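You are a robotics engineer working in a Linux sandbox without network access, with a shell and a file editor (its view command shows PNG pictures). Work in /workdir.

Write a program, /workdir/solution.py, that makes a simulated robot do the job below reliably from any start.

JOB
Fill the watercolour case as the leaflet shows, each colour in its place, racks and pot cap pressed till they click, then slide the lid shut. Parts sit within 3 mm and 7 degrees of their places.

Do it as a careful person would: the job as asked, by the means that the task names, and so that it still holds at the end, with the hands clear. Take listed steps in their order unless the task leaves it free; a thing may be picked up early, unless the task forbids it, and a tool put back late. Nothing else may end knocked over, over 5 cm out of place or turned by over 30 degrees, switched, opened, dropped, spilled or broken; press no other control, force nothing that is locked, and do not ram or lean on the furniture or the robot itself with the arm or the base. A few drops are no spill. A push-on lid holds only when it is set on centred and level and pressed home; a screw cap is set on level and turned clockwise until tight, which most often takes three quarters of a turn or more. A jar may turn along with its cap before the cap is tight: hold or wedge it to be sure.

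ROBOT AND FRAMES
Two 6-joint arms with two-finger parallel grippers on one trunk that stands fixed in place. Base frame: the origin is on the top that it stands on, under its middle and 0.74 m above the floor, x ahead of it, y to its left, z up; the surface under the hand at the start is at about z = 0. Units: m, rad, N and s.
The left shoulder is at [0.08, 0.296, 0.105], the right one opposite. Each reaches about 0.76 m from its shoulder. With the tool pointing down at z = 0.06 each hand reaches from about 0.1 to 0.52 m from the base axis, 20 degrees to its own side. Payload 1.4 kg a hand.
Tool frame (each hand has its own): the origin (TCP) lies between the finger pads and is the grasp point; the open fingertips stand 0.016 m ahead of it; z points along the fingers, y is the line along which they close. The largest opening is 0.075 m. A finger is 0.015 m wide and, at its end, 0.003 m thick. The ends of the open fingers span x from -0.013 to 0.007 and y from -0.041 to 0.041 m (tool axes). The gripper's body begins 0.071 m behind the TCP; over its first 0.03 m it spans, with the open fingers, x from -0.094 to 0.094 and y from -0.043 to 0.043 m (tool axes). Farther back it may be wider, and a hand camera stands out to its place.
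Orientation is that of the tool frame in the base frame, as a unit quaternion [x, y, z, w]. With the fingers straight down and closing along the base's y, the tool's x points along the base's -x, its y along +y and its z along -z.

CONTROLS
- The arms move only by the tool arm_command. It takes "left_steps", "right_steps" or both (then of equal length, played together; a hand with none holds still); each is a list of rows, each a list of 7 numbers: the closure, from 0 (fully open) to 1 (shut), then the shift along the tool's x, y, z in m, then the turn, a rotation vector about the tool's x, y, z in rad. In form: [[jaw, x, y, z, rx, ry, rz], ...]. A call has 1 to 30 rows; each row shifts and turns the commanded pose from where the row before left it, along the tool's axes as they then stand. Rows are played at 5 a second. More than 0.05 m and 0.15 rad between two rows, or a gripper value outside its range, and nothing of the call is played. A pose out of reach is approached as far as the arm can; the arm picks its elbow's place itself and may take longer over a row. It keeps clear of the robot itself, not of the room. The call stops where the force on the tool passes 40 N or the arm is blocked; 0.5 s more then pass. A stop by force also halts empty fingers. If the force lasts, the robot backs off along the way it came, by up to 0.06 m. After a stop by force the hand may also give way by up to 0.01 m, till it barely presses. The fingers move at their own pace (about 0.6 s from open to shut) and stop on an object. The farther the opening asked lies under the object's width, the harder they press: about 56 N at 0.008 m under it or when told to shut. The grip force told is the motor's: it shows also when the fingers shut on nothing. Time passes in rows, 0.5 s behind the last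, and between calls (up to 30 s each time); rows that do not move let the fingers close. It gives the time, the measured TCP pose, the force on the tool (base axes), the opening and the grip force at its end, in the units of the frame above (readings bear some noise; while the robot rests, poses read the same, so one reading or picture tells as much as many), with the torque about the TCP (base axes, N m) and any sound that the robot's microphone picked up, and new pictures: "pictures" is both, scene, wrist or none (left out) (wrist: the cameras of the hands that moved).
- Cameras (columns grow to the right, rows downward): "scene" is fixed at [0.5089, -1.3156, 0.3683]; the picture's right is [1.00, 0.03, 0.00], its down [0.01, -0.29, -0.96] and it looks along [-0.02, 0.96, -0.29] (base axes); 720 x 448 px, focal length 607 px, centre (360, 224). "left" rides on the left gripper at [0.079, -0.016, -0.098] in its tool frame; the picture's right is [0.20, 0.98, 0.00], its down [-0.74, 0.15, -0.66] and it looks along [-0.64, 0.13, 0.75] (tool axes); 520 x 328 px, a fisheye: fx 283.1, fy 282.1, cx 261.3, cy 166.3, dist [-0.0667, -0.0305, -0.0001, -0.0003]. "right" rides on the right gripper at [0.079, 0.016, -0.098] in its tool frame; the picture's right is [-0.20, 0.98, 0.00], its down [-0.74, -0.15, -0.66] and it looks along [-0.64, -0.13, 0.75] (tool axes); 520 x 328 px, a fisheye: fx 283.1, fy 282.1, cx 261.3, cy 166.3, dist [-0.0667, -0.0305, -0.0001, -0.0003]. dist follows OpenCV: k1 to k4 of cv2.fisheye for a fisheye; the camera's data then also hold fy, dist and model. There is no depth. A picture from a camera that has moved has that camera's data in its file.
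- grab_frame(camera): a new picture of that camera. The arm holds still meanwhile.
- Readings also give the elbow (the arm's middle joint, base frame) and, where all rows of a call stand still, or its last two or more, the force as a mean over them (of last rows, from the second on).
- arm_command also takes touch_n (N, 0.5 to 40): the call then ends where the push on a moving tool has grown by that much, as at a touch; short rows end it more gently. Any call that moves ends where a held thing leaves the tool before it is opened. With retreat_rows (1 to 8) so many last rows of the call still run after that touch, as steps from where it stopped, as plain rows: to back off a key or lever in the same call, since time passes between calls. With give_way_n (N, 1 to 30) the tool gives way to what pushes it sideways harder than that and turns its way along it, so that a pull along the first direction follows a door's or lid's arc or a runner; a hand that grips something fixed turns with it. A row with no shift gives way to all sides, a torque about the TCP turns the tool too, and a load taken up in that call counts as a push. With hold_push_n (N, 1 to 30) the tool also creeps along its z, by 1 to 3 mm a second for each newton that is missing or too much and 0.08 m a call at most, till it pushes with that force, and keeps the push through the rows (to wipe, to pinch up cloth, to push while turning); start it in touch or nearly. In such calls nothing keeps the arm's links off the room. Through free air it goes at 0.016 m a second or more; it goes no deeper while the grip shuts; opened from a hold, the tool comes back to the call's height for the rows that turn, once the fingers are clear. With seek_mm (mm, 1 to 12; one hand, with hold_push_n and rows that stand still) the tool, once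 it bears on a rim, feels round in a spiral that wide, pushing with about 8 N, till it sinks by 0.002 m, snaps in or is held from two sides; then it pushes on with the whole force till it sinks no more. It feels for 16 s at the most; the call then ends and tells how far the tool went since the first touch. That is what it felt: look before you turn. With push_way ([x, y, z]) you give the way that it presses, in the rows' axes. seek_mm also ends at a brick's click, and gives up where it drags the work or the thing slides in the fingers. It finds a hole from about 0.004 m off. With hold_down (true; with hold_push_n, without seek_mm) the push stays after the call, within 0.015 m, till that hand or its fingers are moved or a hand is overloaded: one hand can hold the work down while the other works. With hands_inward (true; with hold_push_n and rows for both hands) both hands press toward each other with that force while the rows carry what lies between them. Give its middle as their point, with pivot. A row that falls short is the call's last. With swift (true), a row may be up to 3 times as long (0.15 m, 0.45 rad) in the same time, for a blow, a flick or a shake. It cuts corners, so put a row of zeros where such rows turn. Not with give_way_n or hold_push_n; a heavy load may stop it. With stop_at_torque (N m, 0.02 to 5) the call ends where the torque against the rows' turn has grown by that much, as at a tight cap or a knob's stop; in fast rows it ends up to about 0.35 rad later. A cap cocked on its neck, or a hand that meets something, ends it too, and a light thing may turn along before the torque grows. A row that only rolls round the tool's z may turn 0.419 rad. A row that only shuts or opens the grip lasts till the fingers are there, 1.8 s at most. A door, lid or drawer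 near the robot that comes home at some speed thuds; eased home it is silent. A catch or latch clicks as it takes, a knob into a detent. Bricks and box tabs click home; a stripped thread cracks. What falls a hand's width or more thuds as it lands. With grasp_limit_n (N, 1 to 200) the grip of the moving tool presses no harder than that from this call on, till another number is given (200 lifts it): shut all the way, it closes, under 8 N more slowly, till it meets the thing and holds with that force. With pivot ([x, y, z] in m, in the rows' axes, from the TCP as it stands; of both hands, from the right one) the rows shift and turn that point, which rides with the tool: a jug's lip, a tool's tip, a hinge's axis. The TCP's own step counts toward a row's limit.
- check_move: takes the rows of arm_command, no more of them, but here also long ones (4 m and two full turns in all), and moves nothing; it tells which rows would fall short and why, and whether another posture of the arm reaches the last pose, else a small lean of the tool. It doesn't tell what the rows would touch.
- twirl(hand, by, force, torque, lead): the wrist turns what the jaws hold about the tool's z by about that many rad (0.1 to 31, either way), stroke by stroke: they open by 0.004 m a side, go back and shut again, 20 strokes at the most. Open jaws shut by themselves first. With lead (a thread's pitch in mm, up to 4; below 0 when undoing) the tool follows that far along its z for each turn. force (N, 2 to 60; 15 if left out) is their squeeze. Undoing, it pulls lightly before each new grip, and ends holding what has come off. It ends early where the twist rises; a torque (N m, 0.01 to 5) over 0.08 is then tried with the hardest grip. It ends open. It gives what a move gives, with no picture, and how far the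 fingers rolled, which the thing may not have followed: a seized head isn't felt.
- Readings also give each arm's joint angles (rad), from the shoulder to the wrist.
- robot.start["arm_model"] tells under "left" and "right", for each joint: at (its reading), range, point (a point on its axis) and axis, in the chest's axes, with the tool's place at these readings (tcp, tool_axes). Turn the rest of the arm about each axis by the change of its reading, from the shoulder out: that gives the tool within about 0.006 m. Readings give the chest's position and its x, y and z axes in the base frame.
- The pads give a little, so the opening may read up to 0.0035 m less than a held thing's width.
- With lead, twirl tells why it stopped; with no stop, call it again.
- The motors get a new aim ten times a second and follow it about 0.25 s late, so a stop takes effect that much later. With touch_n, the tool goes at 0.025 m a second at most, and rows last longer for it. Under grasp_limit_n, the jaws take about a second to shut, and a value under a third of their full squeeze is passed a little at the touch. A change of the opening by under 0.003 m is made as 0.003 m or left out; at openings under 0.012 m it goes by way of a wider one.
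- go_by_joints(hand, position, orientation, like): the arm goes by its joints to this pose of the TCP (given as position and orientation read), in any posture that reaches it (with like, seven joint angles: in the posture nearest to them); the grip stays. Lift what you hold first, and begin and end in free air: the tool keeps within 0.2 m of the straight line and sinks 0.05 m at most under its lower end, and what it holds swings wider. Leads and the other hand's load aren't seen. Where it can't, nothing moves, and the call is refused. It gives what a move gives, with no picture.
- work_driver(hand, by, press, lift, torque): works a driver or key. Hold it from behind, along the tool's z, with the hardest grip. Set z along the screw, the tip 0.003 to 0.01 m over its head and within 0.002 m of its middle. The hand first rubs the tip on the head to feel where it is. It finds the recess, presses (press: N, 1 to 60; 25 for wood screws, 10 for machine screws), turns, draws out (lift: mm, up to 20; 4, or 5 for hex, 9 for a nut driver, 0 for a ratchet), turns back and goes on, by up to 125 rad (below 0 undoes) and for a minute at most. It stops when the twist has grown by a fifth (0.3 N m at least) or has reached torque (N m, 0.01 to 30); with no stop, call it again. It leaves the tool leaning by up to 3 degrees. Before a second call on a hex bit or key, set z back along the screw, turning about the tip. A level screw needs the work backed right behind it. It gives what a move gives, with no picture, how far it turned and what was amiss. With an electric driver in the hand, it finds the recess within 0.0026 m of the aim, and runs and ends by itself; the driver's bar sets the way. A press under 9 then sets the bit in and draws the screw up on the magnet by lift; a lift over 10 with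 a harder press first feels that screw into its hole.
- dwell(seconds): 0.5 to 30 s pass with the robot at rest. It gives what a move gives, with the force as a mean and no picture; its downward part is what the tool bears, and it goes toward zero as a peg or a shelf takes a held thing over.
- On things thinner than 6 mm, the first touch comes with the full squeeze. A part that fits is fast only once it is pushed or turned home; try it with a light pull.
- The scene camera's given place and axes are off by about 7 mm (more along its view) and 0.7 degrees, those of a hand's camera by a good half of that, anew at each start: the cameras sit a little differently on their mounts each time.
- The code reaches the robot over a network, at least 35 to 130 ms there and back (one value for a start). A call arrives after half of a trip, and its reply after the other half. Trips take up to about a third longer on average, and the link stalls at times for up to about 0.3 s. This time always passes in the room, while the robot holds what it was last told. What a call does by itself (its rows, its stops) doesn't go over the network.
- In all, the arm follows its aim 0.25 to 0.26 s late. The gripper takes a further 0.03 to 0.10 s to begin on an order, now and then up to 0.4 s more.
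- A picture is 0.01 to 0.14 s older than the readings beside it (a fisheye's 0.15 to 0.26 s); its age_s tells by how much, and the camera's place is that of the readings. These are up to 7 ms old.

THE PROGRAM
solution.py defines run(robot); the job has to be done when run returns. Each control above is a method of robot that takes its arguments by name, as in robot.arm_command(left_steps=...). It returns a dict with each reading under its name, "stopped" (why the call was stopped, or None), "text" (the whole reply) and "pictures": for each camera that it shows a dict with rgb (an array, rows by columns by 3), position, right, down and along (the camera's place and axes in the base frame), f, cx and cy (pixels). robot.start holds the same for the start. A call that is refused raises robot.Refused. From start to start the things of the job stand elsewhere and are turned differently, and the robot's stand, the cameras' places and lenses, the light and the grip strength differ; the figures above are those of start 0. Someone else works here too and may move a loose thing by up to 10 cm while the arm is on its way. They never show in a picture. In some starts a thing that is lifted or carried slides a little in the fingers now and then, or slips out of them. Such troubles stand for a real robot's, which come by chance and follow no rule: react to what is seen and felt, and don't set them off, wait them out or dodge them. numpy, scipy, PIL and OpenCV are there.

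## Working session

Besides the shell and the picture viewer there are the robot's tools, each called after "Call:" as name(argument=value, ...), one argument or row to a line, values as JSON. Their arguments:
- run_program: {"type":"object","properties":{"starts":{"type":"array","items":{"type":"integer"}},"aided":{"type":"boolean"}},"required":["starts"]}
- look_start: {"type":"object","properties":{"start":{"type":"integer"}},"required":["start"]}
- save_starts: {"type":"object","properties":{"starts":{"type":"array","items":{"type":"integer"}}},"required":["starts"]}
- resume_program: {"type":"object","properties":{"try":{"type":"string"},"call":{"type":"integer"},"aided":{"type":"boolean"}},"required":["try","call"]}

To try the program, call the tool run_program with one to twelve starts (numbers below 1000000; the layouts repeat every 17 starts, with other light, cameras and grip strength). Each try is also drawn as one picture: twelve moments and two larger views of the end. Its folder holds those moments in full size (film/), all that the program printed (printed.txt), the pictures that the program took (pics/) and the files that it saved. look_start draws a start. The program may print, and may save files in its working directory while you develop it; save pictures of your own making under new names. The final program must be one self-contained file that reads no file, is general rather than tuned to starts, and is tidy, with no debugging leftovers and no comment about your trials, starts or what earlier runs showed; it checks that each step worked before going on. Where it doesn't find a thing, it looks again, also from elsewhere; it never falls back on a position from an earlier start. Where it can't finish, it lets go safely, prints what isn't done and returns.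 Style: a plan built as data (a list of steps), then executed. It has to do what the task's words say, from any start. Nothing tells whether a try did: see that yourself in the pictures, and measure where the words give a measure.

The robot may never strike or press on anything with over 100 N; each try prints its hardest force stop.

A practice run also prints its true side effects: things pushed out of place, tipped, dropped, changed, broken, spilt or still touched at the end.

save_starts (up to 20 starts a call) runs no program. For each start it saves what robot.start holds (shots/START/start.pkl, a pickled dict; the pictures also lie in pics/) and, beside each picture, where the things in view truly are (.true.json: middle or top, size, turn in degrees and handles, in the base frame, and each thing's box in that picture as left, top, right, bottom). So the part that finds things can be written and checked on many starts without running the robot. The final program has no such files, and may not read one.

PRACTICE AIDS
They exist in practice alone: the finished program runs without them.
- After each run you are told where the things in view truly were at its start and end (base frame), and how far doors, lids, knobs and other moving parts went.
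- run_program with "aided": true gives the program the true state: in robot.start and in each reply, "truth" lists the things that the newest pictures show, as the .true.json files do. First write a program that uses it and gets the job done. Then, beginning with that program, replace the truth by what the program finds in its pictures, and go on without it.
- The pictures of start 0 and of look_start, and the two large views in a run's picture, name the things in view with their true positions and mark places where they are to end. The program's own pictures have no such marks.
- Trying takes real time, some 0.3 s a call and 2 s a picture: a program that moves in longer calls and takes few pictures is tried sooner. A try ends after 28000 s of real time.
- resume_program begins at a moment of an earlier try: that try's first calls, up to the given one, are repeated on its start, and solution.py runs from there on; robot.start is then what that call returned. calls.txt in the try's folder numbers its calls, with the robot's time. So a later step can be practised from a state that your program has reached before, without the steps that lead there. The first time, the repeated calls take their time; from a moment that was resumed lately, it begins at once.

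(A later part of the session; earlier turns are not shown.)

View /workdir/pics/a.png

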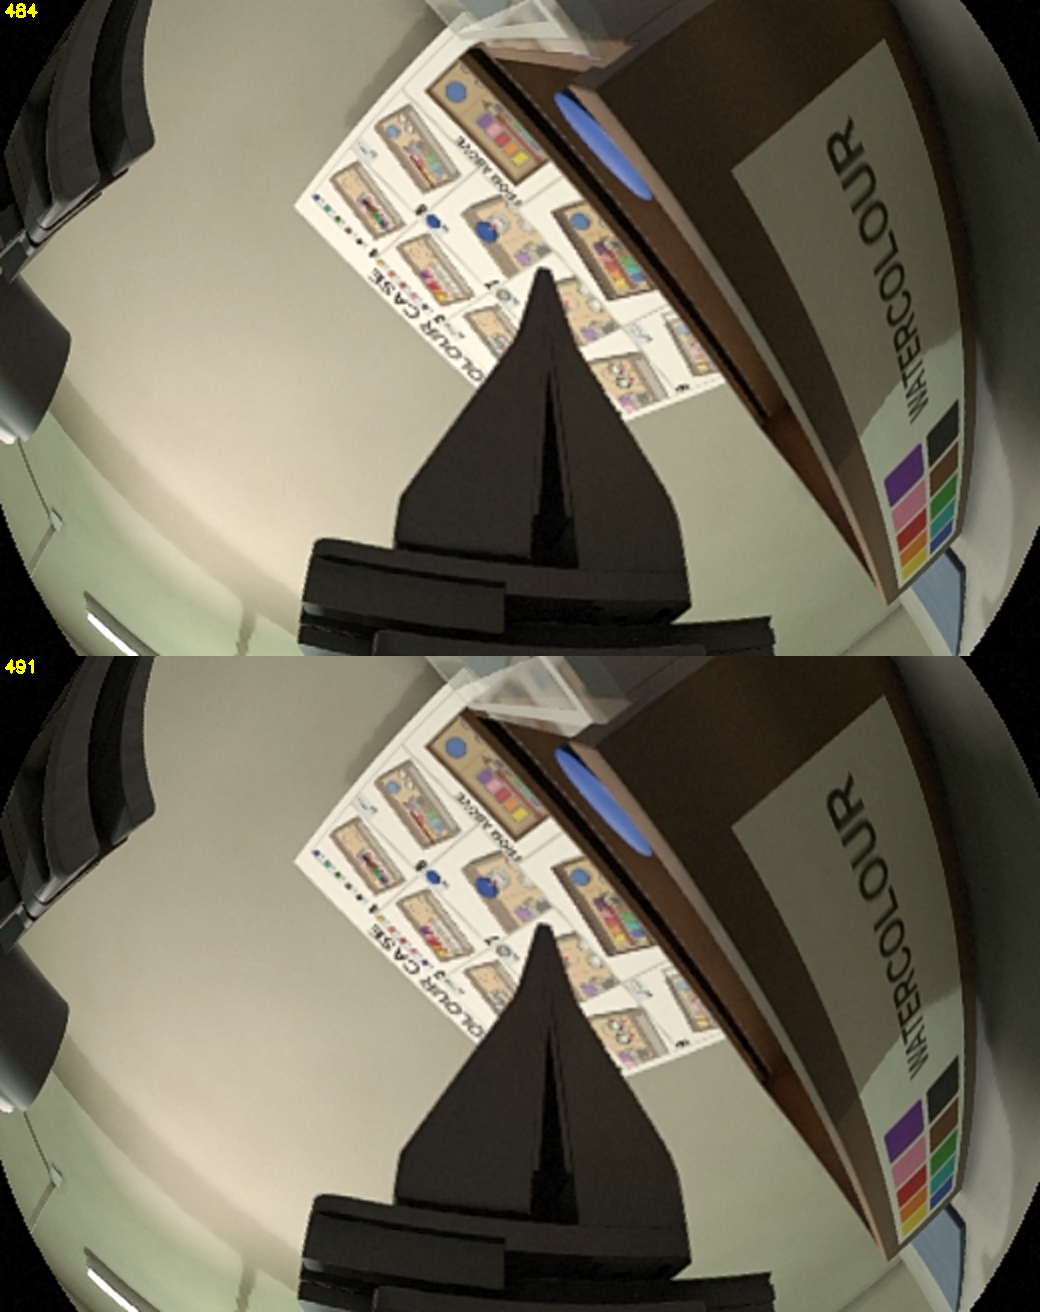

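```bash
cd /workdir && sed -i 's/weight=2.6/weight=1.8/' src/f_parts.py && cat > x17.py <<'E'
RESUME = ('040', 'lid')
def lidoff(arm, case):
    return between(shift(0, 0, MM * GROOVE[0]), inv(case) @ arm.tool @ arm.hold @ shift(-MM * LID[0]))
def experiment(w):
    global QUIET
    QUIET = True
    room = w.room; L, arm = room.arms
    LID_KIND.weight = 1.8
    if (inv(room.case.T) @ arm.tool @ arm.hold)[0, 0] < 0: arm.hold = arm.hold @ rot_z(np.pi)
    case = room.case.T
    arm.glide(case @ lid_at(130, 0, 25) @ inv(arm.hold), still=2)
    view = room.look(arm); w.spot_held(arm, view)
    nose = apply(arm.hold, (-MM * LID[0], 0, 0))
    def to(*stations, push=(0, 0, 0), **k):
        arm.glide(*(case @ lid_at(*s) @ inv(arm.hold) for s in stations), point=nose, force=case[:3, :3] @ push, **k)
        note('at', stations[-1][:3], push, lidoff(arm, case), arm.force, truth('lid'))
        return lidoff(arm, case) / MM
    P = 2 * DEG
    to((116, 0, 20, -P), (116, 0, 4, -P), pace=0.008, still=2)
    off = to((116, 0, 4, -P), push=(0, 0, -2), pace=0.008, still=2)
    case = case @ shift(z=MM * (off[2] - 8.3))
    to((116, 0, 16, 0), (136, 0, 14, P))
    for dy in (0, 2.5, -2.5, 4, -4, 0):
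        bias = np.zeros(3)
        for _ in range(3):
            goal = np.array([134, dy, 4])
            miss = goal - to((*(goal + bias), P), pace=0.006)[:3]
            if np.abs(miss).max() < 1: break
            bias += 0.8 * miss
        to((*(bias + (127, dy, 3.5)), P), pace=0.004)
        zig = [(*(bias + (128, dy + 4 * (-1) ** k, 3.5 - 0.6 * k)), P) for k in range(12)]
        off = to(*zig[:6], push=(-2.5, 0, 0), pace=0.003)
        off = to(*zig[6:], push=(-2.5, 0, 0), pace=0.003)
        if off[0] < 123 and dy == 0:
            to((108, 0, 0, 0), pace=0.005)
            for push in ((0, 2, 0), (0, -2, 0), (0, 0, 2), (0, 0, -2)):
                to((108, 0, 0, 0), push=push, pace=0.005, still=2)
        to((140, dy, 1, P), (138, dy, 8, P), pace=0.008)
E
./build.sh dev.py x17.py
```

```text
(no output)
```

Call:
resume_program(
  try="040_start9",
  call=443,
  aided=true,
)

```text
start 9: the program ran to its end; ended at 1057 s after 67 calls; force stops 0; side effects: paints lid is still touched; picture: runs/042_start9/film.png
truly, at the start (base frame, m): watercolour case middle [0.352, 0.247, 0.026], turned 31.0 degrees; paint pan middle [0.197, 0.564, 0.012], turned -104.0 degrees; paint pan middle [0.349, 0.553, 0.013], turned 13.0 degrees; paint pan middle [0.203, 0.408, 0.013], turned 91.0 degrees; paint pan middle [0.376, 0.617, 0.013], turned -70.0 degrees; paint pan middle [0.272, 0.468, 0.013], turned -49.0 degrees; paint pan middle [0.508, 0.417, 0.013], turned -50.0 degrees; paint pan middle [0.204, 0.655, 0.013], turned -19.0 degrees; paint pan middle [0.453, 0.657, 0.013], turned -177.0 degrees; paint pan middle [0.132, 0.432, 0.007], turned -85.0 degrees; paint pan middle [0.407, 0.492, 0.013], turned -74.0 degrees; mixing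 well middle [0.254, -0.013, 0.015], turned 78.0 degrees; mixing well middle [0.117, -0.051, 0.009], turned 151.0 degrees; rinsing pot middle [0.131, -0.177, 0.012], turned 52.0 degrees; travel brush middle [0.307, -0.071, 0.018], turned -90.0 degrees; sliding lid middle [0.433, -0.031, 0.025], turned 89.0 degrees
truly, at the end (base frame, m): watercolour case middle [0.251, 0.217, 0.026], turned -102.0 degrees; paint pan middle [0.289, 0.276, 0.021], turned -102.0 degrees; paint pan middle [0.284, 0.252, 0.021], turned -102.0 degrees; paint pan middle [0.28, 0.229, 0.021], turned 78.0 degrees; paint pan middle [0.275, 0.206, 0.021], turned 78.0 degrees; travel brush middle [0.258, 0.254, 0.031], turned -102.0 degrees; sliding lid middle [0.193, -0.038, 0.058], turned 78.0 degrees; pan rack middle [0.285, 0.252, 0.015], turned -102.0 degrees; pot cap middle [0.261, 0.13, 0.035], turned 0.0 degrees; parts board middle [0.355, -0.07, 0.01], turned -90.0 degrees; parts board middle [0.355, 0.53, 0.003], turned -90.0 degrees; leaflet middle [0.635, 0.23, 0.133], turned -90.0 degrees
```

```bash
cd /workdir && cat runs/042*/notes.txt
```

```text
445 held score 0.91 n 194 [-1.3 0.1 0.4 | 0.3 0.0 0.0]
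446 at (116, 0, 4) (0, 0, 0) [113.0 0.2 12.0 | 0.2 -0.9 0.0] [ 1.  -1.8  3. ] T(235.2 -0.1 63.0 y0 t1)
447 at (116, 0, 4) (0, 0, -2) [113.0 0.5 11.4 | 0.3 -1.0 0.0] [-0.2 -0.8  5.2] T(235.2 -0.1 63.0 y0 t1)
448 at (136, 0, 14) (0, 0, 0) [135.1 0.2 15.8 | 0.2 2.1 0.1] [1.3 3.1 0.4] T(257.5 0.6 63.0 y0 t2)
449 at (np.float64(134.0), np.float64(0.0), np.float64(4.0)) (0, 0, 0) [133.5 0.6 6.1 | 0.2 2.2 0.1] [0.3 1.  0.7] T(256.5 0.3 53.0 y0 t3)
450 at (np.float64(134.437133595623), np.float64(-0.4849298602971144), np.float64(2.2856353693501297)) (0, 0, 0) [133.7 0.5 3.9 | 0.1 2.3 -0.0] [ 1.2  0.4 -0.1] T(256.7 -0.6 51.0 y0 t3)
451 at (np.float64(127.43713359562301), np.float64(-0.4849298602971144), np.float64(1.7856353693501297)) (0, 0, 0) [129.0 -2.6 1.6 | -0.2 2.0 -0.1] [-1.6 -3.8 -2.3] T(252.1 -2.7 49.0 y0 t2)
453 at (np.float64(128.437133595623), np.float64(-4.484929860297115), np.float64(-1.2143646306498703)) (-2.5, 0, 0) [126.2 -4.6 5.1 | 0.4 2.9 0.5] [ 2.6 -1.   0.3] T(250.9 -1.9 50.0 y1 t3)
455 at (np.float64(128.437133595623), np.float64(-4.484929860297115), np.float64(-4.8143646306498695)) (-2.5, 0, 0) [118.7 -1.2 2.5 | 0.5 4.3 -0.3] [ 2.5  3.2 -2.1] T(242.8 -2.6 44.0 y0 t4)
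456 at (108, 0, 0) (0, 0, 0) [107.9 -1.2 2.0 | 0.3 0.3 -0.2] [-1.2 -2.7 -2.8] T(231.5 -1.9 53.0 y0 t0)
457 at (108, 0, 0) (0, 2, 0) [108.5 1.9 1.6 | 0.3 0.1 -0.3] [-3.9 -2.4 -2.7] T(232.0 0.2 53.0 y0 t0)
458 at (108, 0, 0) (0, -2, 0) [108.7 -1.7 1.3 | -0.2 0.1 0.5] [-0.1 -2.  -2.8] T(232.2 -0.7 53.0 y0 t0)
459 at (108, 0, 0) (0, 0, 2) [108.7 -1.6 1.6 | -0.2 0.1 0.4] [-0.9 -3.  -4.4] T(232.2 -0.7 53.0 y0 t0)
460 at (108, 0, 0) (0, 0, -2) [109.2 0.5 0.0 | 0.1 -0.2 -0.0] [-1.  -2.7 -0.4] T(232.0 0.2 53.0 y0 t0)
461 at (138, 0, 8) (0, 0, 0) [139.1 -3.7 9.9 | -0.1 2.0 0.2] [ 0.4 -0.9 -3.3] T(262.0 -1.6 57.0 y0 t2)
462 at (np.float64(134.0), np.float64(2.5), np.float64(4.0)) (0, 0, 0) [136.0 1.7 5.5 | 0.1 1.9 0.1] [-3.4 -2.7 -0.5] T(259.3 1.9 53.0 y0 t2)
463 at (np.float64(132.39420501215653), np.float64(3.1534282684532577), np.float64(2.8177441905967147)) (0, 0, 0) [135.3 1.9 4.3 | 0.1 1.9 0.1] [-1.5 -3.  -1.3] T(259.1 2.9 52.0 y0 t2)
464 at (np.float64(131.38551733801177), np.float64(3.60018625460925), np.float64(2.557756561130938)) (0, 0, 0) [134.2 2.3 4.2 | 0.1 1.9 0.1] [-2.2 -3.5 -2. ] T(258.1 2.7 52.0 y0 t2)
465 at (np.float64(124.38551733801175), np.float64(3.60018625460925), np.float64(2.057756561130938)) (0, 0, 0) [126.6 1.2 2.1 | -0.1 1.8 0.1] [-0.7 -4.1 -3. ] T(250.2 1.1 50.0 y0 t2)
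467 at (np.float64(125.38551733801175), np.float64(-0.39981374539074976), np.float64(-0.9422434388690619)) (-2.5, 0, 0) [120.4 0.9 3.2 | 0.0 3.1 -0.4] [ 3.5  2.1 -3.2] T(244.5 -5.4 47.0 y-2 t3)
469 at (np.float64(125.38551733801175), np.float64(-0.39981374539074976), np.float64(-4.542243438869061)) (-2.5, 0, 0) [115.6 1.1 2.3 | 0.2 4.1 -0.4] [ 4.2  2.8 -2.4] T(239.4 -5.4 45.0 y-2 t4)
470 at (138, 2.5, 8) (0, 0, 0) [136.8 -1.2 11.5 | 0.1 2.4 0.2] [ 0.6 -0.1 -2.9] T(261.6 0.4 58.0 y0 t2)
471 at (np.float64(134.0), np.float64(-2.5), np.float64(4.0)) (0, 0, 0) [134.5 -3.8 8.3 | 0.1 2.2 0.0] [0.2 0.8 0.9] T(256.6 -4.8 55.0 y0 t2)
472 at (np.float64(133.57424666086078), np.float64(-1.4615352922859748), np.float64(0.5379417739485461)) (0, 0, 0) [133.7 -2.3 6.0 | 0.2 2.4 -0.1] [-1.   0.   1.1] T(256.4 -3.8 53.0 y0 t3)
473 at (np.float64(133.82527673059474), np.float64(-1.6226208106510287), np.float64(-1.0891770939276046)) (0, 0, 0) [134.9 -2.9 1.3 | 0.2 2.1 0.2] [ 0.2  0.6 -0.1] T(257.4 -3.6 49.0 y0 t2)
474 at (np.float64(126.06534111039028), np.float64(-1.2875751654531693), np.float64(0.5331687306279256)) (0, 0, 0) [127.5 -0.6 1.9 | 0.1 2.2 -0.2] [ 0.2 -4.6 -1.6] T(250.9 -1.9 49.0 y-1 t2)
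476 at (np.float64(127.06534111039028), np.float64(-5.28757516545317), np.float64(-2.4668312693720744)) (-2.5, 0, 0) [120.3 -3.0 3.2 | 0.3 3.4 -0.4] [ 3.6  1.7 -2.3] T(244.0 -3.3 47.0 y-1 t3)
478 at (np.float64(127.06534111039028), np.float64(-5.28757516545317), np.float64(-6.066831269372074)) (-2.5, 0, 0) [117.9 -2.4 2.8 | 0.4 3.9 -0.4] [ 3.5  1.4 -1. ] T(239.9 -3.2 46.0 y-1 t4)
479 at (138, -2.5, 8) (0, 0, 0) [137.6 -7.3 11.3 | 0.1 2.3 0.1] [ 1.3 -1.3 -2.9] T(260.7 -4.9 58.0 y0 t2)
480 at (np.float64(134.0), np.float64(4.0), np.float64(4.0)) (0, 0, 0) [137.1 1.8 5.0 | 0.1 1.8 -0.2] [-2.5 -1.3 -2.4] T(258.1 2.7 53.0 y0 t2)
481 at (np.float64(131.48329431015594), np.float64(5.781368355080358), np.float64(3.197529843433171)) (0, 0, 0) [134.3 3.3 5.1 | 0.2 1.9 0.0] [-2.5 -2.1 -1.9] T(255.7 4.3 53.0 y0 t2)
482 at (np.float64(131.23534267473377), np.float64(6.321645385193522), np.float64(2.294416681417673)) (0, 0, 0) [133.9 4.4 4.4 | 0.2 1.9 -0.1] [-2.5 -1.6 -2.7] T(255.5 5.2 52.0 y0 t2)
483 at (np.float64(124.23534267473379), np.float64(6.321645385193522), np.float64(1.794416681417673)) (0, 0, 0) [129.5 6.0 3.6 | 0.2 1.8 -0.1] [-3.  -5.2 -1.9] T(251.2 6.4 51.0 y0 t2)
485 at (np.float64(125.23534267473379), np.float64(2.3216453851935217), np.float64(-1.205583318582327)) (-2.5, 0, 0) [126.3 5.7 3.5 | 0.5 2.1 -1.3] [ 2.8  0.5 -0.7] T(249.6 4.0 50.0 y-2 t2)
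487 at (np.float64(125.23534267473379), np.float64(2.3216453851935217), np.float64(-4.805583318582327)) (-2.5, 0, 0) [124.3 5.5 1.7 | 0.4 2.6 -1.4] [ 3.  -0.7 -0.5] T(248.4 4.8 48.0 y-2 t2)
488 at (138, 4, 8) (0, 0, 0) [137.3 -2.3 11.6 | 0.1 2.2 0.3] [ 0.5 -0.2 -3.6] T(261.6 0.4 58.0 y0 t2)
489 at (np.float64(134.0), np.float64(-4.0), np.float64(4.0)) (0, 0, 0) [133.9 -7.1 8.5 | -0.2 2.2 0.2] [ 0.1  0.3 -0.7] T(258.0 -6.5 55.0 y0 t2)
490 at (np.float64(134.06323588046413), np.float64(-1.4930048352333998), np.float64(0.39581522384973766)) (0, 0, 0) [134.8 -4.6 3.8 | -0.1 2.3 0.0] [-0.8  0.8  1.1] T(258.6 -4.3 51.0 y0 t2)
491 at (np.float64(127.06323588046413), np.float64(-1.4930048352333998), np.float64(-0.10418477615026234)) (0, 0, 0) [130.2 -2.7 1.4 | -0.1 2.0 0.0] [-2.3 -2.9 -2.1] T(254.0 -2.2 49.0 y0 t2)
493 at (np.float64(128.06323588046413), np.float64(-5.4930048352334), np.float64(-3.1041847761502623)) (-2.5, 0, 0) [125.5 -2.6 3.7 | 0.7 3.0 -0.3] [ 3.5  0.8 -0.3] T(250.1 -3.1 49.0 y-1 t3)
495 at (np.float64(128.06323588046413), np.float64(-5.4930048352334), np.float64(-6.704184776150262)) (-2.5, 0, 0) [118.7 -3.2 2.7 | 0.3 4.0 -0.3] [ 4.5  1.  -1.3] T(242.8 -2.6 45.0 y-1 t4)
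496 at (138, -4, 8) (0, 0, 0) [138.7 -9.5 9.5 | 0.1 2.0 0.3] [-0.4 -0.1 -3.7] T(262.9 -5.5 57.0 y0 t2)
497 at (np.float64(134.0), np.float64(0.0), np.float64(4.0)) (0, 0, 0) [137.1 -3.2 6.1 | 0.1 1.8 0.1] [-2.7 -2.4 -2.6] T(259.1 -2.2 54.0 y0 t2)
498 at (np.float64(131.5415804738172), np.float64(2.5684211599068547), np.float64(2.3500319693513116)) (0, 0, 0) [134.0 -1.4 4.6 | 0.1 1.8 0.2] [-2.1 -2.1 -2.2] T(256.5 0.3 52.0 y0 t2)
499 at (np.float64(131.54387691113368), np.float64(3.665588287066922), np.float64(1.8563451629108738)) (0, 0, 0) [132.2 0.4 4.7 | 0.2 1.9 0.1] [-2.6 -2.8 -2.8] T(254.2 1.9 53.0 y0 t2)
500 at (np.float64(125.97853789693545), np.float64(3.3213424546835713), np.float64(0.7715256564687634)) (0, 0, 0) [129.1 0.8 2.9 | -0.0 1.7 0.2] [-1.7 -1.8 -2.3] T(251.0 2.2 51.0 y0 t2)
502 at (np.float64(126.97853789693545), np.float64(-0.6786575453164287), np.float64(-2.2284743435312366)) (-2.5, 0, 0) [122.4 -0.6 3.7 | 0.1 3.1 -0.3] [ 3.   2.1 -3.2] T(245.6 -1.0 48.0 y-1 t3)
504 at (np.float64(126.97853789693545), np.float64(-0.6786575453164287), np.float64(-5.828474343531236)) (-2.5, 0, 0) [117.0 1.2 3.4 | 0.4 4.2 -0.4] [ 2.8  1.9 -1.9] T(239.4 -5.4 46.0 y-2 t4)
505 at (108, 0, 0) (0, 0, 0) [109.7 -0.3 2.6 | 0.3 0.1 -0.3] [-0.5 -2.8 -2. ] T(231.2 -0.9 54.0 y-1 t0)
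506 at (108, 0, 0) (0, 2, 0) [109.5 1.3 2.7 | 0.3 0.1 -0.4] [-3.1 -3.  -3.2] T(231.0 0.0 54.0 y-1 t0)
507 at (108, 0, 0) (0, -2, 0) [109.4 -0.4 2.6 | 0.1 0.1 0.1] [-0.1 -3.8 -2.4] T(231.2 -0.9 54.0 y0 t0)
508 at (108, 0, 0) (0, 0, 2) [109.2 -0.4 3.0 | 0.1 0.2 0.1] [-1.1 -2.6 -4.7] T(231.2 -0.9 54.0 y0 t0)
509 at (108, 0, 0) (0, 0, -2) [109.5 -0.5 1.8 | 0.1 0.0 0.1] [-1.  -2.2 -0.9] T(231.2 -0.9 54.0 y0 t0)
510 at (138, 0, 8) (0, 0, 0) [140.3 -6.4 10.3 | 0.0 1.9 0.3] [ 1.  -0.3 -2.8] T(261.5 -3.7 58.0 y0 t2)
```

```bash
cd /workdir && python - <<'E'
s=open('x17.py').read()
s=s[:s.index("    for dy in (0, 2.5")].replace("stations[-1][:3]","np.array(stations[-1][:3])")
s+='''    for dy in (0, 2.5, -2.5):
        bias = np.zeros(3)
        for _ in range(3):
            goal = np.array([134, dy, 4])
            miss = goal - to((*(goal + bias), P), pace=0.006)[:3]
            if np.abs(miss).max() < 1: break
            bias += 0.8 * miss
        to((*(bias + (127, dy, 3.5)), P), pace=0.004)
        zig = [(*(bias + (128, dy + 4 * (-1) ** k, 3.5 - 0.6 * k)), P) for k in range(12)]
        off = to(*zig, push=(-2.5, 0, 0), pace=0.003)
        if off[0] < 123: break
        to((140, dy, 1, P), (138, dy, 8, P), pace=0.008)
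    y = off[1]
    to((108, y, 0, 0), pace=0.005)
    for x in (80, 40, 0, -40, -80, -110, -118, -124, -130):
        note('slack', arm.slack(inverse(arm.root, case @ lid_at(x) @ inv(arm.hold))))
        to((x, y, 0, 0), pace=0.01)
        note(arm.reply.get('heard'))
    checkpoint(w, 'shut')
    for f in (2, 4, 6, 9):
        to((-126, y, 0, 0), push=(-f, 0, 0), still=2); note(arm.reply.get('heard'), [t['centre'] for t in arm.reply['truth'] if 'case' in t['name']])
    w.let_go(arm, 0.03)
    w.draw_back(arm)
    w.go(arm, room.case.T @ shift(0.09, 0, 0.13) @ rot_z(np.pi) @ rot_y(-20 * DEG) @ DOWN)
    w.go(arm, room.case.T @ shift(0.13, 0, 0.08) @ rot_z(np.pi) @ rot_y(-20 * DEG) @ DOWN)
'''
open('x17.py','w').write(s)
E
./build.sh dev.py x17.py
```

```text
(no output)
```

Call:
resume_program(
  try="040_start9",
  call=443,
  aided=true,
)

```text
start 9: the program ran to its end; ended at 962 s after 33 calls; force stops 0; side effects: paints lid is still touched; picture: runs/043_start9/film.png
truly, at the start (base frame, m): watercolour case middle [0.352, 0.247, 0.026], turned 31.0 degrees; paint pan middle [0.197, 0.564, 0.012], turned -104.0 degrees; paint pan middle [0.349, 0.553, 0.013], turned 13.0 degrees; paint pan middle [0.203, 0.408, 0.013], turned 91.0 degrees; paint pan middle [0.376, 0.617, 0.013], turned -70.0 degrees; paint pan middle [0.272, 0.468, 0.013], turned -49.0 degrees; paint pan middle [0.508, 0.417, 0.013], turned -50.0 degrees; paint pan middle [0.204, 0.655, 0.013], turned -19.0 degrees; paint pan middle [0.453, 0.657, 0.013], turned -177.0 degrees; paint pan middle [0.132, 0.432, 0.007], turned -85.0 degrees; paint pan middle [0.407, 0.492, 0.013], turned -74.0 degrees; mixing well middle [0.254, -0.013, 0.015], turned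 78.0 degrees; mixing well middle [0.117, -0.051, 0.009], turned 151.0 degrees; rinsing pot middle [0.131, -0.177, 0.012], turned 52.0 degrees; travel brush middle [0.307, -0.071, 0.018], turned -90.0 degrees; sliding lid middle [0.433, -0.031, 0.025], turned 89.0 degrees
truly, at the end (base frame, m): watercolour case middle [0.252, 0.222, 0.026], turned -102.0 degrees; paint pan middle [0.296, 0.305, 0.021], turned 78.0 degrees; paint pan middle [0.291, 0.281, 0.021], turned -102.0 degrees; paint pan middle [0.286, 0.257, 0.021], turned -102.0 degrees; paint pan middle [0.281, 0.234, 0.021], turned 78.0 degrees; paint pan middle [0.276, 0.211, 0.021], turned 78.0 degrees; paint pan middle [0.225, 0.221, 0.021], turned 78.0 degrees; mixing well middle [0.21, 0.165, 0.021], turned -21.0 degrees; mixing well middle [0.202, 0.128, 0.021], turned 34.0 degrees; rinsing pot middle [0.262, 0.135, 0.024], turned -36.0 degrees; travel brush middle [0.259, 0.259, 0.031], turned -102.0 degrees; sliding lid middle [0.231, 0.144, 0.071], turned 78.0 degrees; pan rack middle [0.235, 0.268, 0.015], turned 78.0 degrees; pan rack middle [0.286, 0.257, 0.015], turned -102.0 degrees; pot cap middle [0.262, 0.135, 0.035], turned 0.0 degrees; parts board middle [0.355, -0.07, 0.01], turned -90.0 degrees
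File "solution.py", line 2215, in run | experiment(w) | File "solution.py", line 2270, in experiment | to((x, y, 0, 0), pace=0.01) | File "solution.py", line 2246, in to | arm.glide(*(case @ lid_at(*s) @ inv(arm.hold) for s in stations), point=nose, force=case[:3, :3] @ push, **k) | File "solution.py", line 951, in glide | raise Trouble(f"the {self.name} arm can't reach") | <run_path>.Trouble: the right arm can't reach |
```

```bash
cd /workdir && grep -v "slack\|None$" runs/043*/notes.txt | tail -22; cat runs/043*/printed.txt
```

```text
449 at [134.   0.   4.] (0, 0, 0) [132.8 1.1 7.0 | 0.2 2.3 0.1] [0.3 0.8 0.7] T(256.3 1.3 54.0 y0 t3)
450 at [135.   -0.9   1.6] (0, 0, 0) [134.0 0.6 2.4 | 0.1 2.3 -0.1] [1.3 0.5 0. ] T(257.7 -0.4 49.0 y0 t3)
451 at [135.   -1.4   2.8] (0, 0, 0) [135.3 -0.2 1.7 | -0.1 2.0 -0.1] [-1.1 -1.8 -2.7] T(259.9 -1.0 49.0 y0 t2)
452 at [126.9  -1.2   4.2] (0, 0, 0) [127.6 -1.8 4.7 | -0.1 2.1 0.0] [-0.8 -4.  -2.4] T(251.9 -1.7 52.0 y0 t2)
455 at [127.9  -5.2  -2.4] (-2.5, 0, 0) [126.6 -5.5 3.7 | 0.7 2.7 0.9] [ 3.3 -1.2 -0.2] T(251.1 -2.9 50.0 y1 t3)
456 at [138   0   8] (0, 0, 0) [137.5 -3.6 10.0 | 0.0 2.3 0.2] [ 0.3  0.2 -3.7] T(262.0 -1.6 56.0 y0 t2)
457 at [134.    2.5   4. ] (0, 0, 0) [136.4 1.5 4.5 | 0.1 1.9 0.0] [-2.9 -2.3 -2.6] T(260.2 2.2 52.0 y0 t2)
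458 at [132.1   3.3   3.6] (0, 0, 0) [134.6 2.3 4.6 | 0.1 2.0 0.0] [-2.5 -2.4 -2.1] T(258.1 2.7 52.0 y0 t2)
459 at [125.1   3.3   3.1] (0, 0, 0) [127.9 1.8 3.0 | -0.2 1.9 -0.3] [-1.9 -4.9 -2.7] T(251.2 1.3 51.0 y0 t2)
462 at [126.1  -0.7  -3.5] (-2.5, 0, 0) [123.8 4.0 4.0 | 0.5 3.0 -1.1] [ 2.7 -0.2 -1.3] T(249.1 -2.5 49.0 y-3 t3)
463 at [138.    2.5   8. ] (0, 0, 0) [137.8 -2.0 11.2 | 0.0 2.5 0.3] [ 0.3 -0.2 -3.5] T(263.9 -5.7 57.0 y-1 t3)
464 at [134.   -2.5   4. ] (0, 0, 0) [136.4 -4.7 5.8 | -0.2 2.0 0.2] [-1.7 -2.  -2.5] T(261.6 -9.3 53.0 y-1 t2)
465 at [132.1  -0.7   2.5] (0, 0, 0) [133.9 -2.3 4.1 | -0.0 1.8 0.1] [-2.2 -2.8 -3.2] T(259.0 -6.7 52.0 y-1 t2)
466 at [125.1  -0.7   2. ] (0, 0, 0) [128.1 -0.8 4.1 | -0.0 1.9 -0.1] [-1.1 -5.1 -2.3] T(252.8 -5.9 52.0 y-2 t2)
469 at [126.1  -4.7  -4.6] (-2.5, 0, 0) [124.5 -4.1 3.4 | 0.7 2.9 0.5] [3.2 0.4 0.9] T(251.3 -3.8 49.0 y0 t3)
470 at [138.   -2.5   8. ] (0, 0, 0) [136.8 -8.1 12.1 | 0.1 2.4 0.4] [ 0.2 -0.5 -3.8] T(265.0 -6.0 58.0 y0 t2)
471 at [108.   -4.1   0. ] (0, 0, 0) [123.5 -8.9 7.3 | -0.6 -1.6 0.4] [ -1.5 -10.3   3.6] T(250.2 -8.2 63.0 y0 t2)
472 at [80.  -4.1  0. ] (0, 0, 0) [80.7 -7.3 8.7 | -0.1 0.5 0.1] [-2.4 -4.5 -0.7] T(207.0 -7.1 60.0 y0 t1)
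473 at [40.  -4.1  0. ] (0, 0, 0) [40.1 -7.6 9.7 | -0.2 0.7 -0.1] [-1.8 -4.9  0.1] T(166.6 -9.6 60.0 y0 t1)
474 at [ 0.  -4.1  0. ] (0, 0, 0) [1.8 -7.6 10.3 | -0.2 0.6 0.2] [-0.8 -4.9 -0.9] T(127.6 -8.7 61.0 y0 t1)
475 at [-40.   -4.1   0. ] (0, 0, 0) [-13.2 -8.6 7.2 | -0.8 -3.6 0.3] [ -2.6 -14.9   0.9] T(111.3 -9.1 68.0 y0 t4)
476 at [-80.   -4.1   0. ] (0, 0, 0) [-39.4 -4.3 3.3 | -0.5 -6.6 -0.0] [ -1.4 -13.4   3.7] T(80.7 -4.3 71.0 y0 t5)
File "solution.py", line 2215, in run | experiment(w) | File "solution.py", line 2270, in experiment | to((x, y, 0, 0), pace=0.01) | File "solution.py", line 2246, in to | arm.glide(*(case @ lid_at(*s) @ inv(arm.hold) for s in stations), point=nose, force=case[:3, :3] @ push, **k) | File "solution.py", line 951, in glide | raise Trouble(f"the {self.name} arm can't reach") | <run_path>.Trouble: the right arm can't reach | 
```

```bash
cd /workdir && python - <<'E'
p='src/d_arm.py'; s=open(p).read()
s=s.replace("still=1, force=0 * UP, point=PAD, **options):","still=1, forces=(0 * UP,), point=PAD, **options):")
s=s.replace("        for q in path:\n            moves","        for q, force in zip(path, np.linspace(forces[0], forces[-1], len(path) + 1)[1:]):\n            moves")
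open(p,'w').write(s)
E
cat > x18.py <<'E'
RESUME = ('040', 'lid')
CORNER = shift(MM * LID[0], -MM * LID[1])
def at(x, y, z, yaw=0, roll=0, pitch=0):
    return shift(MM * x, MM * y, MM * (GROOVE[0] + z)) @ rot_z(yaw * DEG) @ rot_y(pitch * DEG) @ rot_x(-roll * DEG) @ CORNER
def experiment(w):
    global QUIET
    QUIET = True
    room = w.room; L, arm = room.arms
    LID_KIND.weight = 1.8
    if (inv(room.case.T) @ arm.tool @ arm.hold)[0, 0] < 0: arm.hold = arm.hold @ rot_z(np.pi)
    case0 = case = room.case.T
    arm.glide(case @ at(130, 68.5, 25) @ inv(arm.hold), still=2)
    view = room.look(arm); w.spot_held(arm, view)
    nose = apply(arm.hold @ inv(CORNER), np.zeros(3))
    def to(*stations, push=[(0, 0, 0)], **k):
        arm.glide(*(case @ at(*s) @ inv(arm.hold) for s in stations), point=nose, forces=push @ case[:3, :3].T, **k)
        off = between(shift(0, 0, MM * GROOVE[0]), inv(case0) @ arm.tool @ arm.hold @ inv(CORNER))
        note(np.array(stations[-1]), push[-1], off, truth('lid'))
        return (off - between(case0, case) @ both_parts(case0)) / MM
    off = to((116, 68.5, 20, 0, 0, -2), (116, 68.5, 2, 0, 0, -2), push=[(0, 0, 0), (0, 0, -1)], pace=0.008, still=2)
    case = case0 = case @ shift(z=MM * (off[2] - 8.3))
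    to((116, 68.5, 18))
    for err in ((0, 0, 0, 0), (0, 3, 0, 0), (0, -3, 0, 0), (3, 0, 1, 0.5), (-3, 0, -1, -0.5)):
        note('ERR', err)
        case = case0 @ shift(*MM * np.array(err[:3])) @ shift(0, 0, 0.045) @ rot_x(err[3] * DEG) @ shift(0, 0, -0.045)
        to((140, 56, 18, 8, 1))
        bias = np.zeros(6)
        for _ in range(4):
            goal = np.array([117, 60, 4.5, 8, 0.5, 0])
            miss = goal[:3] - to(goal + bias + (4, -6, 6, 0, 0, 0), goal + bias, pace=0.006)[:3]
            if np.abs(miss).max() < 1.2: break
            bias[:3] += miss
        side = (0, 1.5, 0)
        to(bias + (117, 65, 4.5, 8, 0.5, 0), push=[(0, 0, 0), side], pace=0.003)
        to(bias + (117, 66, -2, 8, 0.5, 0), push=[side, (0, 1.5, -1.2)], pace=0.001)
        to(bias + (117, 69, 0, 3, 0.5, 0), push=[(0, 1.5, -1)], pace=0.002)
        off = to(bias + (114, 69, 0, 0, 0.3, 0), push=[(0, 1, -0.5)], pace=0.001)
        off = to(bias + (108, 69, 0, -1, 0.3, 0), push=[(0, 1, -0.5)], pace=0.001)
        to((140, 68, 1), (140, 66, 12), pace=0.008)
E
./build.sh dev.py x18.py
```

```text
(no output)
```

Call:
resume_program(
  try="040_start9",
  call=443,
  aided=true,
)

```text
start 9: the program ran to its end; ended at 1025 s after 55 calls; force stops 0; side effects: paints lid is still touched; picture: runs/044_start9/film.png
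truly, at the start (base frame, m): watercolour case middle [0.352, 0.247, 0.026], turned 31.0 degrees; paint pan middle [0.197, 0.564, 0.012], turned -104.0 degrees; paint pan middle [0.349, 0.553, 0.013], turned 13.0 degrees; paint pan middle [0.203, 0.408, 0.013], turned 91.0 degrees; paint pan middle [0.376, 0.617, 0.013], turned -70.0 degrees; paint pan middle [0.272, 0.468, 0.013], turned -49.0 degrees; paint pan middle [0.508, 0.417, 0.013], turned -50.0 degrees; paint pan middle [0.204, 0.655, 0.013], turned -19.0 degrees; paint pan middle [0.453, 0.657, 0.013], turned -177.0 degrees; paint pan middle [0.132, 0.432, 0.007], turned -85.0 degrees; paint pan middle [0.407, 0.492, 0.013], turned -74.0 degrees; mixing well middle [0.254, -0.013, 0.015], turned 78.0 degrees; mixing well middle [0.117, -0.051, 0.009], turned 151.0 degrees; rinsing pot middle [0.131, -0.177, 0.012], turned 52.0 degrees; travel brush middle [0.307, -0.071, 0.018], turned -90.0 degrees; sliding lid middle [0.433, -0.031, 0.025], turned 89.0 degrees
truly, at the end (base frame, m): watercolour case middle [0.252, 0.218, 0.026], turned -102.0 degrees; paint pan middle [0.295, 0.302, 0.021], turned 78.0 degrees; paint pan middle [0.29, 0.278, 0.021], turned -102.0 degrees; paint pan middle [0.285, 0.254, 0.021], turned -102.0 degrees; paint pan middle [0.281, 0.231, 0.021], turned 78.0 degrees; paint pan middle [0.276, 0.208, 0.021], turned 78.0 degrees; travel brush middle [0.259, 0.256, 0.031], turned -102.0 degrees; sliding lid middle [0.194, -0.036, 0.063], turned 78.0 degrees; pan rack middle [0.286, 0.254, 0.015], turned -102.0 degrees; pot cap middle [0.262, 0.132, 0.035], turned 0.0 degrees; parts board middle [0.355, -0.07, 0.01], turned -90.0 degrees; parts board middle [0.355, 0.53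, 0.003], turned -90.0 degrees; leaflet middle [0.635, 0.23, 0.133], turned -90.0 degrees
```

```bash
cd /workdir && grep -v "^... .140" runs/044*/notes.txt | sed 's/  */ /g'; cat runs/044*/printed.txt
```

```text
445 held score 0.91 n 194 [-1.5 0.1 0.4 | 0.3 0.0 -0.0]
446 [116000.0 68500.0 2000.0 | 0.0 0.0 -114.6] (0, 0, -1) [112.4 68.6 10.9 | 0.2 -0.9 -0.0] T(234.2 -0.3 62.0 y0 t0)
447 [116. 68.5 18. ] (0, 0, 0) [115.7 69.1 19.7 | 0.2 0.3 -0.0] T(239.3 -0.3 70.0 y0 t1)
447 ERR (0, 0, 0, 0)
449 [117000.0 60000.0 4500.0 | 458.4 28.6 0.0] (0, 0, 0) [118.8 61.9 4.5 | -0.7 -0.1 7.8] T(249.4 10.1 57.0 y8 t1)
450 [115154.6 58135.0 4511.7 | 458.4 28.6 0.0] (0, 0, 0) [116.1 58.7 5.3 | -0.6 0.1 8.2] T(246.8 7.5 57.0 y8 t1)
451 [116008.8 59437.8 3730.1 | 458.4 28.6 0.0] (0, 0, 0) [115.9 58.8 5.4 | -0.6 0.2 8.2] T(247.4 9.6 57.0 y8 t1)
452 [117083.7 60661.4 2874.6 | 458.4 28.6 0.0] (0, 0, 0) [115.5 60.6 6.1 | -0.5 0.5 8.1] T(247.0 11.6 57.0 y8 t1)
453 [118575.3 65078.2 1261.7 | 458.4 28.6 0.0] (0, 1.5, 0) [116.4 64.9 4.8 | -0.3 0.5 8.2] T(247.5 13.8 56.0 y8 t1)
454 [118575.3 66078.2 -5238.3 | 458.4 28.6 0.0] (0, 1.5, -1.2) [119.5 69.4 -0.6 | -0.0 0.2 7.7] T(250.8 17.5 51.0 y8 t1)
455 [118575.3 69078.2 -3238.3 | 171.9 28.6 0.0] (0, 1.5, -1) [119.4 70.6 -0.7 | -0.1 0.2 2.7] T(244.9 7.1 51.0 y3 t1)
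456 [115575.3 69078.2 -3238.3 | 0.0 17.2 0.0] (0, 1, -0.5) [116.0 70.4 -0.6 | 0.0 0.1 -0.1] T(238.9 1.7 51.0 y0 t1)
457 [109575.3 69078.2 -3238.3 | -57.3 17.2 0.0] (0, 1, -0.5) [110.8 70.4 -0.6 | 0.0 0.2 -1.4] T(232.4 -1.7 51.0 y-1 t1)
458 ERR (0, 3, 0, 0)
460 [117000.0 60000.0 4500.0 | 458.4 28.6 0.0] (0, 0, 0) [118.7 64.8 5.0 | -0.7 0.2 7.8] T(248.7 13.0 57.0 y8 t1)
461 [115321.1 58209.9 3984.8 | 458.4 28.6 0.0] (0, 0, 0) [116.0 62.5 4.9 | -0.5 0.1 7.9] T(247.2 10.6 57.0 y8 t1)
462 [115321.1 63209.9 3984.8 | 458.4 28.6 0.0] (0, 1.5, 0) [115.9 65.3 4.2 | -0.4 0.1 8.2] T(247.5 13.8 56.0 y8 t1)
463 [115321.1 64209.9 -2515.2 | 458.4 28.6 0.0] (0, 1.5, -1.2) [117.0 69.4 -1.1 | -0.4 -0.2 7.7] T(247.9 16.9 52.0 y8 t1)
464 [115321.1 67209.9 -515.2 | 171.9 28.6 0.0] (0, 1.5, -1) [116.9 71.8 -0.7 | -0.4 -0.1 2.9] T(242.9 6.7 52.0 y3 t1)
465 [112321.1 67209.9 -515.2 | 0.0 17.2 0.0] (0, 1, -0.5) [115.5 70.5 -1.1 | -0.4 -0.4 -0.0] T(238.1 0.5 52.0 y0 t1)
466 [106321.1 67209.9 -515.2 | -57.3 17.2 0.0] (0, 1, -0.5) [108.5 70.5 -0.9 | -0.3 -0.3 -1.0] T(230.3 -1.1 52.0 y-1 t1)
467 ERR (0, -3, 0, 0)
469 [117000.0 60000.0 4500.0 | 458.4 28.6 0.0] (0, 0, 0) [118.2 59.8 5.8 | -0.5 0.3 7.7] T(249.0 6.9 57.0 y8 t1)
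470 [115811.1 57150.3 3209.2 | 458.4 28.6 0.0] (0, 0, 0) [116.8 57.8 3.8 | -0.6 0.2 7.5] T(247.5 4.5 56.0 y7 t1)
471 [115811.1 62150.3 3209.2 | 458.4 28.6 0.0] (0, 1.5, 0) [117.8 64.1 2.7 | -0.3 -0.1 7.1] T(248.2 10.8 55.0 y7 t1)
472 [115811.1 63150.3 -3290.8 | 458.4 28.6 0.0] (0, 1.5, -1.2) [115.7 64.6 -0.9 | -0.1 0.2 7.2] T(246.0 11.4 50.0 y7 t1)
473 [115811.1 66150.3 -1290.8 | 171.9 28.6 0.0] (0, 1.5, -1) [120.1 70.2 -0.8 | 0.2 -0.5 3.0] T(247.0 6.5 52.0 y3 t0)
474 [112811.1 66150.3 -1290.8 | 0.0 17.2 0.0] (0, 1, -0.5) [117.0 70.3 -1.2 | 0.5 -0.6 -1.0] T(238.5 -1.4 51.0 y-1 t1)
475 [106811.1 66150.3 -1290.8 | -57.3 17.2 0.0] (0, 1, -0.5) [111.4 69.1 -1.6 | 0.1 -0.3 -2.1] T(232.1 -4.9 51.0 y-2 t1)
476 ERR (3, 0, 1, 0.5)
478 [117000.0 60000.0 4500.0 | 458.4 28.6 0.0] (0, 0, 0) [122.8 63.4 7.4 | -0.1 0.1 7.5] T(253.5 9.9 59.0 y8 t1)
479 [114249.6 57036.6 2568.9 | 458.4 28.6 0.0] (0, 0, 0) [118.6 58.5 4.7 | -0.2 0.0 7.6] T(249.4 5.0 57.0 y8 t1)
480 [115608.6 58935.5 3347.3 | 458.4 28.6 0.0] (0, 0, 0) [118.4 58.9 6.6 | 0.0 0.2 8.1] T(251.0 7.3 58.0 y8 t1)
481 [117211.8 60471.1 2246.0 | 458.4 28.6 0.0] (0, 0, 0) [119.2 61.6 6.6 | 0.1 0.2 7.9] T(250.3 10.3 58.0 y8 t2)
482 [117211.8 65471.1 2246.0 | 458.4 28.6 0.0] (0, 1.5, 0) [120.3 66.1 5.4 | 0.1 0.1 8.0] T(251.7 13.6 57.0 y8 t2)
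483 [117211.8 66471.1 -4254.0 | 458.4 28.6 0.0] (0, 1.5, -1.2) [122.6 70.3 -2.2 | 0.1 -0.7 7.5] T(253.0 17.0 51.0 y8 t1)
484 [117211.8 69471.1 -2254.0 | 171.9 28.6 0.0] (0, 1.5, -1) [123.6 71.9 -2.3 | -0.1 -0.6 2.6] T(249.0 6.9 51.0 y3 t1)
485 [114211.8 69471.1 -2254.0 | 0.0 17.2 0.0] (0, 1, -0.5) [120.9 70.8 -2.0 | 0.0 -0.6 -0.4] T(243.2 0.6 51.0 y-1 t1)
486 [108211.8 69471.1 -2254.0 | -57.3 17.2 0.0] (0, 1, -0.5) [113.6 70.7 -1.8 | 0.2 -0.6 -1.2] T(235.4 -1.1 51.0 y-1 t1)
487 ERR (-3, 0, -1, -0.5)
489 [117000.0 60000.0 4500.0 | 458.4 28.6 0.0] (0, 0, 0) [114.9 61.5 4.6 | -1.2 0.1 7.6] T(244.7 8.0 57.0 y8 t2)
490 [116142.6 58070.9 3420.1 | 458.4 28.6 0.0] (0, 0, 0) [113.0 61.1 5.2 | -1.0 0.2 7.6] T(242.7 7.6 58.0 y7 t2)
491 [117104.5 56572.8 1733.2 | 458.4 28.6 0.0] (0, 0, 0) [114.4 62.0 2.9 | -0.6 -0.0 7.6] T(243.7 7.8 56.0 y8 t2)
492 [116744.9 54224.2 2318.9 | 458.4 28.6 0.0] (0, 0, 0) [113.4 57.8 5.2 | -0.7 0.2 7.7] T(244.5 3.9 57.0 y8 t2)
493 [117319.9 61054.6 660.4 | 458.4 28.6 0.0] (0, 1.5, 0) [113.9 64.8 3.2 | -0.4 0.2 7.7] T(243.8 12.0 55.0 y8 t2)
494 [117319.9 62054.6 -5839.6 | 458.4 28.6 0.0] (0, 1.5, -1.2) [113.2 68.7 -2.0 | -0.4 0.3 7.3] T(243.2 14.9 49.0 y7 t2)
495 [117319.9 65054.6 -3839.6 | 171.9 28.6 0.0] (0, 1.5, -1) [114.2 70.9 -2.3 | -0.2 0.2 2.5] T(239.0 5.8 49.0 y2 t2)
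496 [114319.9 65054.6 -3839.6 | 0.0 17.2 0.0] (0, 1, -0.5) [112.9 71.0 -1.4 | 0.1 0.0 -0.6] T(235.2 -0.1 50.0 y-1 t1)
497 [108319.9 65054.6 -3839.6 | -57.3 17.2 0.0] (0, 1, -0.5) [108.0 70.8 -1.6 | -0.3 0.1 -1.7] T(229.5 -2.3 50.0 y-2 t2)
```

```bash
cd /workdir && python - <<'E'
s=open('x18.py').read()
s=s.replace("note(np.array(stations[-1]), push[-1], off, truth('lid'))","note(np.array(stations[-1][:3]), push[-1], off, truth('lid'), arm.force, arm.reply.get('heard'))")
s=s.replace("((0, 0, 0, 0), (0, 3, 0, 0), (0, -3, 0, 0), (3, 0, 1, 0.5), (-3, 0, -1, -0.5))","((0, 0, 0, 0),)")
s=s.replace("        to((140, 68, 1), (140, 66, 12), pace=0.008)\n",'''    for x in (80, 30, -20):
        to((x, off[1] - 1, off[2] + 0.5), pace=0.01)
    lid = arm.held
    w.let_go(arm, 0.03)
    view = w.draw_back(arm)
    case = case0 = w.spot_case(view)
    grasp = across((0, 0, 12), (0, 0, 1), 14, (-40,), rot_z(np.pi))[0]
    w.feel = lambda *a: False
    room.settled = lambda kind, T, grow=0: T
    w.spot(lid, view); del w.feel, room.settled
    checkpoint(w, 'half')
    arm.glide(hover(lid.T @ grasp.T), still=2)
    w.spot(lid, room.look(arm), 0.004)
    arm.glide(hover(lid.T @ grasp.T, 0.012), lid.T @ grasp.T, still=2)
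    arm.grip(0, grasp_limit_n=56); note(arm.gap)
    arm.hold = inv(arm.tool) @ lid.T
    off = between(shift(0, 0, MM * GROOVE[0]), inv(case0) @ arm.tool @ arm.hold @ inv(CORNER)) / MM
    nose = PAD
    for x in (-60, -100, -112, -118, -124, -130):
        to((x, off[1], off[2]), pace=0.008)
    for f in (2, 4, 6, 9):
        to((-126, off[1], off[2]), push=[(-f, 0, 0)], still=2); note([t['centre'] for t in arm.reply['truth'] if 'case' in t['name']])
    arm.push(0 * UP, still=1); arm.grip(0.03)
    w.draw_back(arm)
    w.go(arm, room.case.T @ shift(0.13, 0, 0.08) @ rot_z(np.pi) @ rot_y(-20 * DEG) @ DOWN)
    w.go(arm, room.case.T @ shift(0.15, 0, 0.08) @ rot_y(20 * DEG) @ DOWN)
''')
open('x18.py','w').write(s)
E
./build.sh dev.py x18.py
```

```text
(no output)
```

Call:
resume_program(
  try="040_start9",
  call=443,
  aided=true,
)

```text
start 9: the program ran to its end; ended at 935 s after 31 calls; force stops 0; side effects: paints lid is still touched; picture: runs/045_start9/film.png
truly, at the start (base frame, m): watercolour case middle [0.352, 0.247, 0.026], turned 31.0 degrees; paint pan middle [0.197, 0.564, 0.012], turned -104.0 degrees; paint pan middle [0.349, 0.553, 0.013], turned 13.0 degrees; paint pan middle [0.203, 0.408, 0.013], turned 91.0 degrees; paint pan middle [0.376, 0.617, 0.013], turned -70.0 degrees; paint pan middle [0.272, 0.468, 0.013], turned -49.0 degrees; paint pan middle [0.508, 0.417, 0.013], turned -50.0 degrees; paint pan middle [0.204, 0.655, 0.013], turned -19.0 degrees; paint pan middle [0.453, 0.657, 0.013], turned -177.0 degrees; paint pan middle [0.132, 0.432, 0.007], turned -85.0 degrees; paint pan middle [0.407, 0.492, 0.013], turned -74.0 degrees; mixing well middle [0.254, -0.013, 0.015], turned 78.0 degrees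; mixing well middle [0.117, -0.051, 0.009], turned 151.0 degrees; rinsing pot middle [0.131, -0.177, 0.012], turned 52.0 degrees; travel brush middle [0.307, -0.071, 0.018], turned -90.0 degrees; sliding lid middle [0.433, -0.031, 0.025], turned 89.0 degrees
truly, at the end (base frame, m): watercolour case middle [0.253, 0.219, 0.026], turned -102.0 degrees; paint pan middle [0.296, 0.303, 0.021], turned 78.0 degrees; paint pan middle [0.292, 0.279, 0.021], turned -101.0 degrees; paint pan middle [0.287, 0.255, 0.021], turned -102.0 degrees; paint pan middle [0.282, 0.232, 0.021], turned 78.0 degrees; paint pan middle [0.277, 0.209, 0.021], turned 78.0 degrees; paint pan middle [0.241, 0.289, 0.021], turned -102.0 degrees; paint pan middle [0.236, 0.266, 0.021], turned 78.0 degrees; paint pan middle [0.231, 0.242, 0.021], turned 78.0 degrees; paint pan middle [0.226, 0.218, 0.021], turned 79.0 degrees; mixing well middle [0.211, 0.163, 0.021], turned -21.0 degrees; mixing well middle [0.203, 0.125, 0.021], turned 34.0 degrees; rinsing pot middle [0.263, 0.133, 0.024], turned -36.0 degrees; travel brush middle [0.26, 0.257, 0.031], turned -102.0 degrees; sliding lid middle [0.242, 0.161, 0.053], turned 78.0 degrees; pan rack middle [0.236, 0.266, 0.015], turned 78.0 degrees
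File "solution.py", line 2247, in to | arm.glide(*(case @ at(*s) @ inv(arm.hold) for s in stations), point=nose, forces=push @ case[:3, :3].T, **k) | File "solution.py", line 952, in glide | self.follow(path, pace, **options) | File "solution.py", line 940, in follow | self.play(aims, pace, still, **options) | File "solution.py", line 928, in play | raise Trouble(f"the {self.name} arm was stopped: {self.stopped or 'it fell short'}") | <run_path>.Trouble: the right arm was stopped: it fell short |
```

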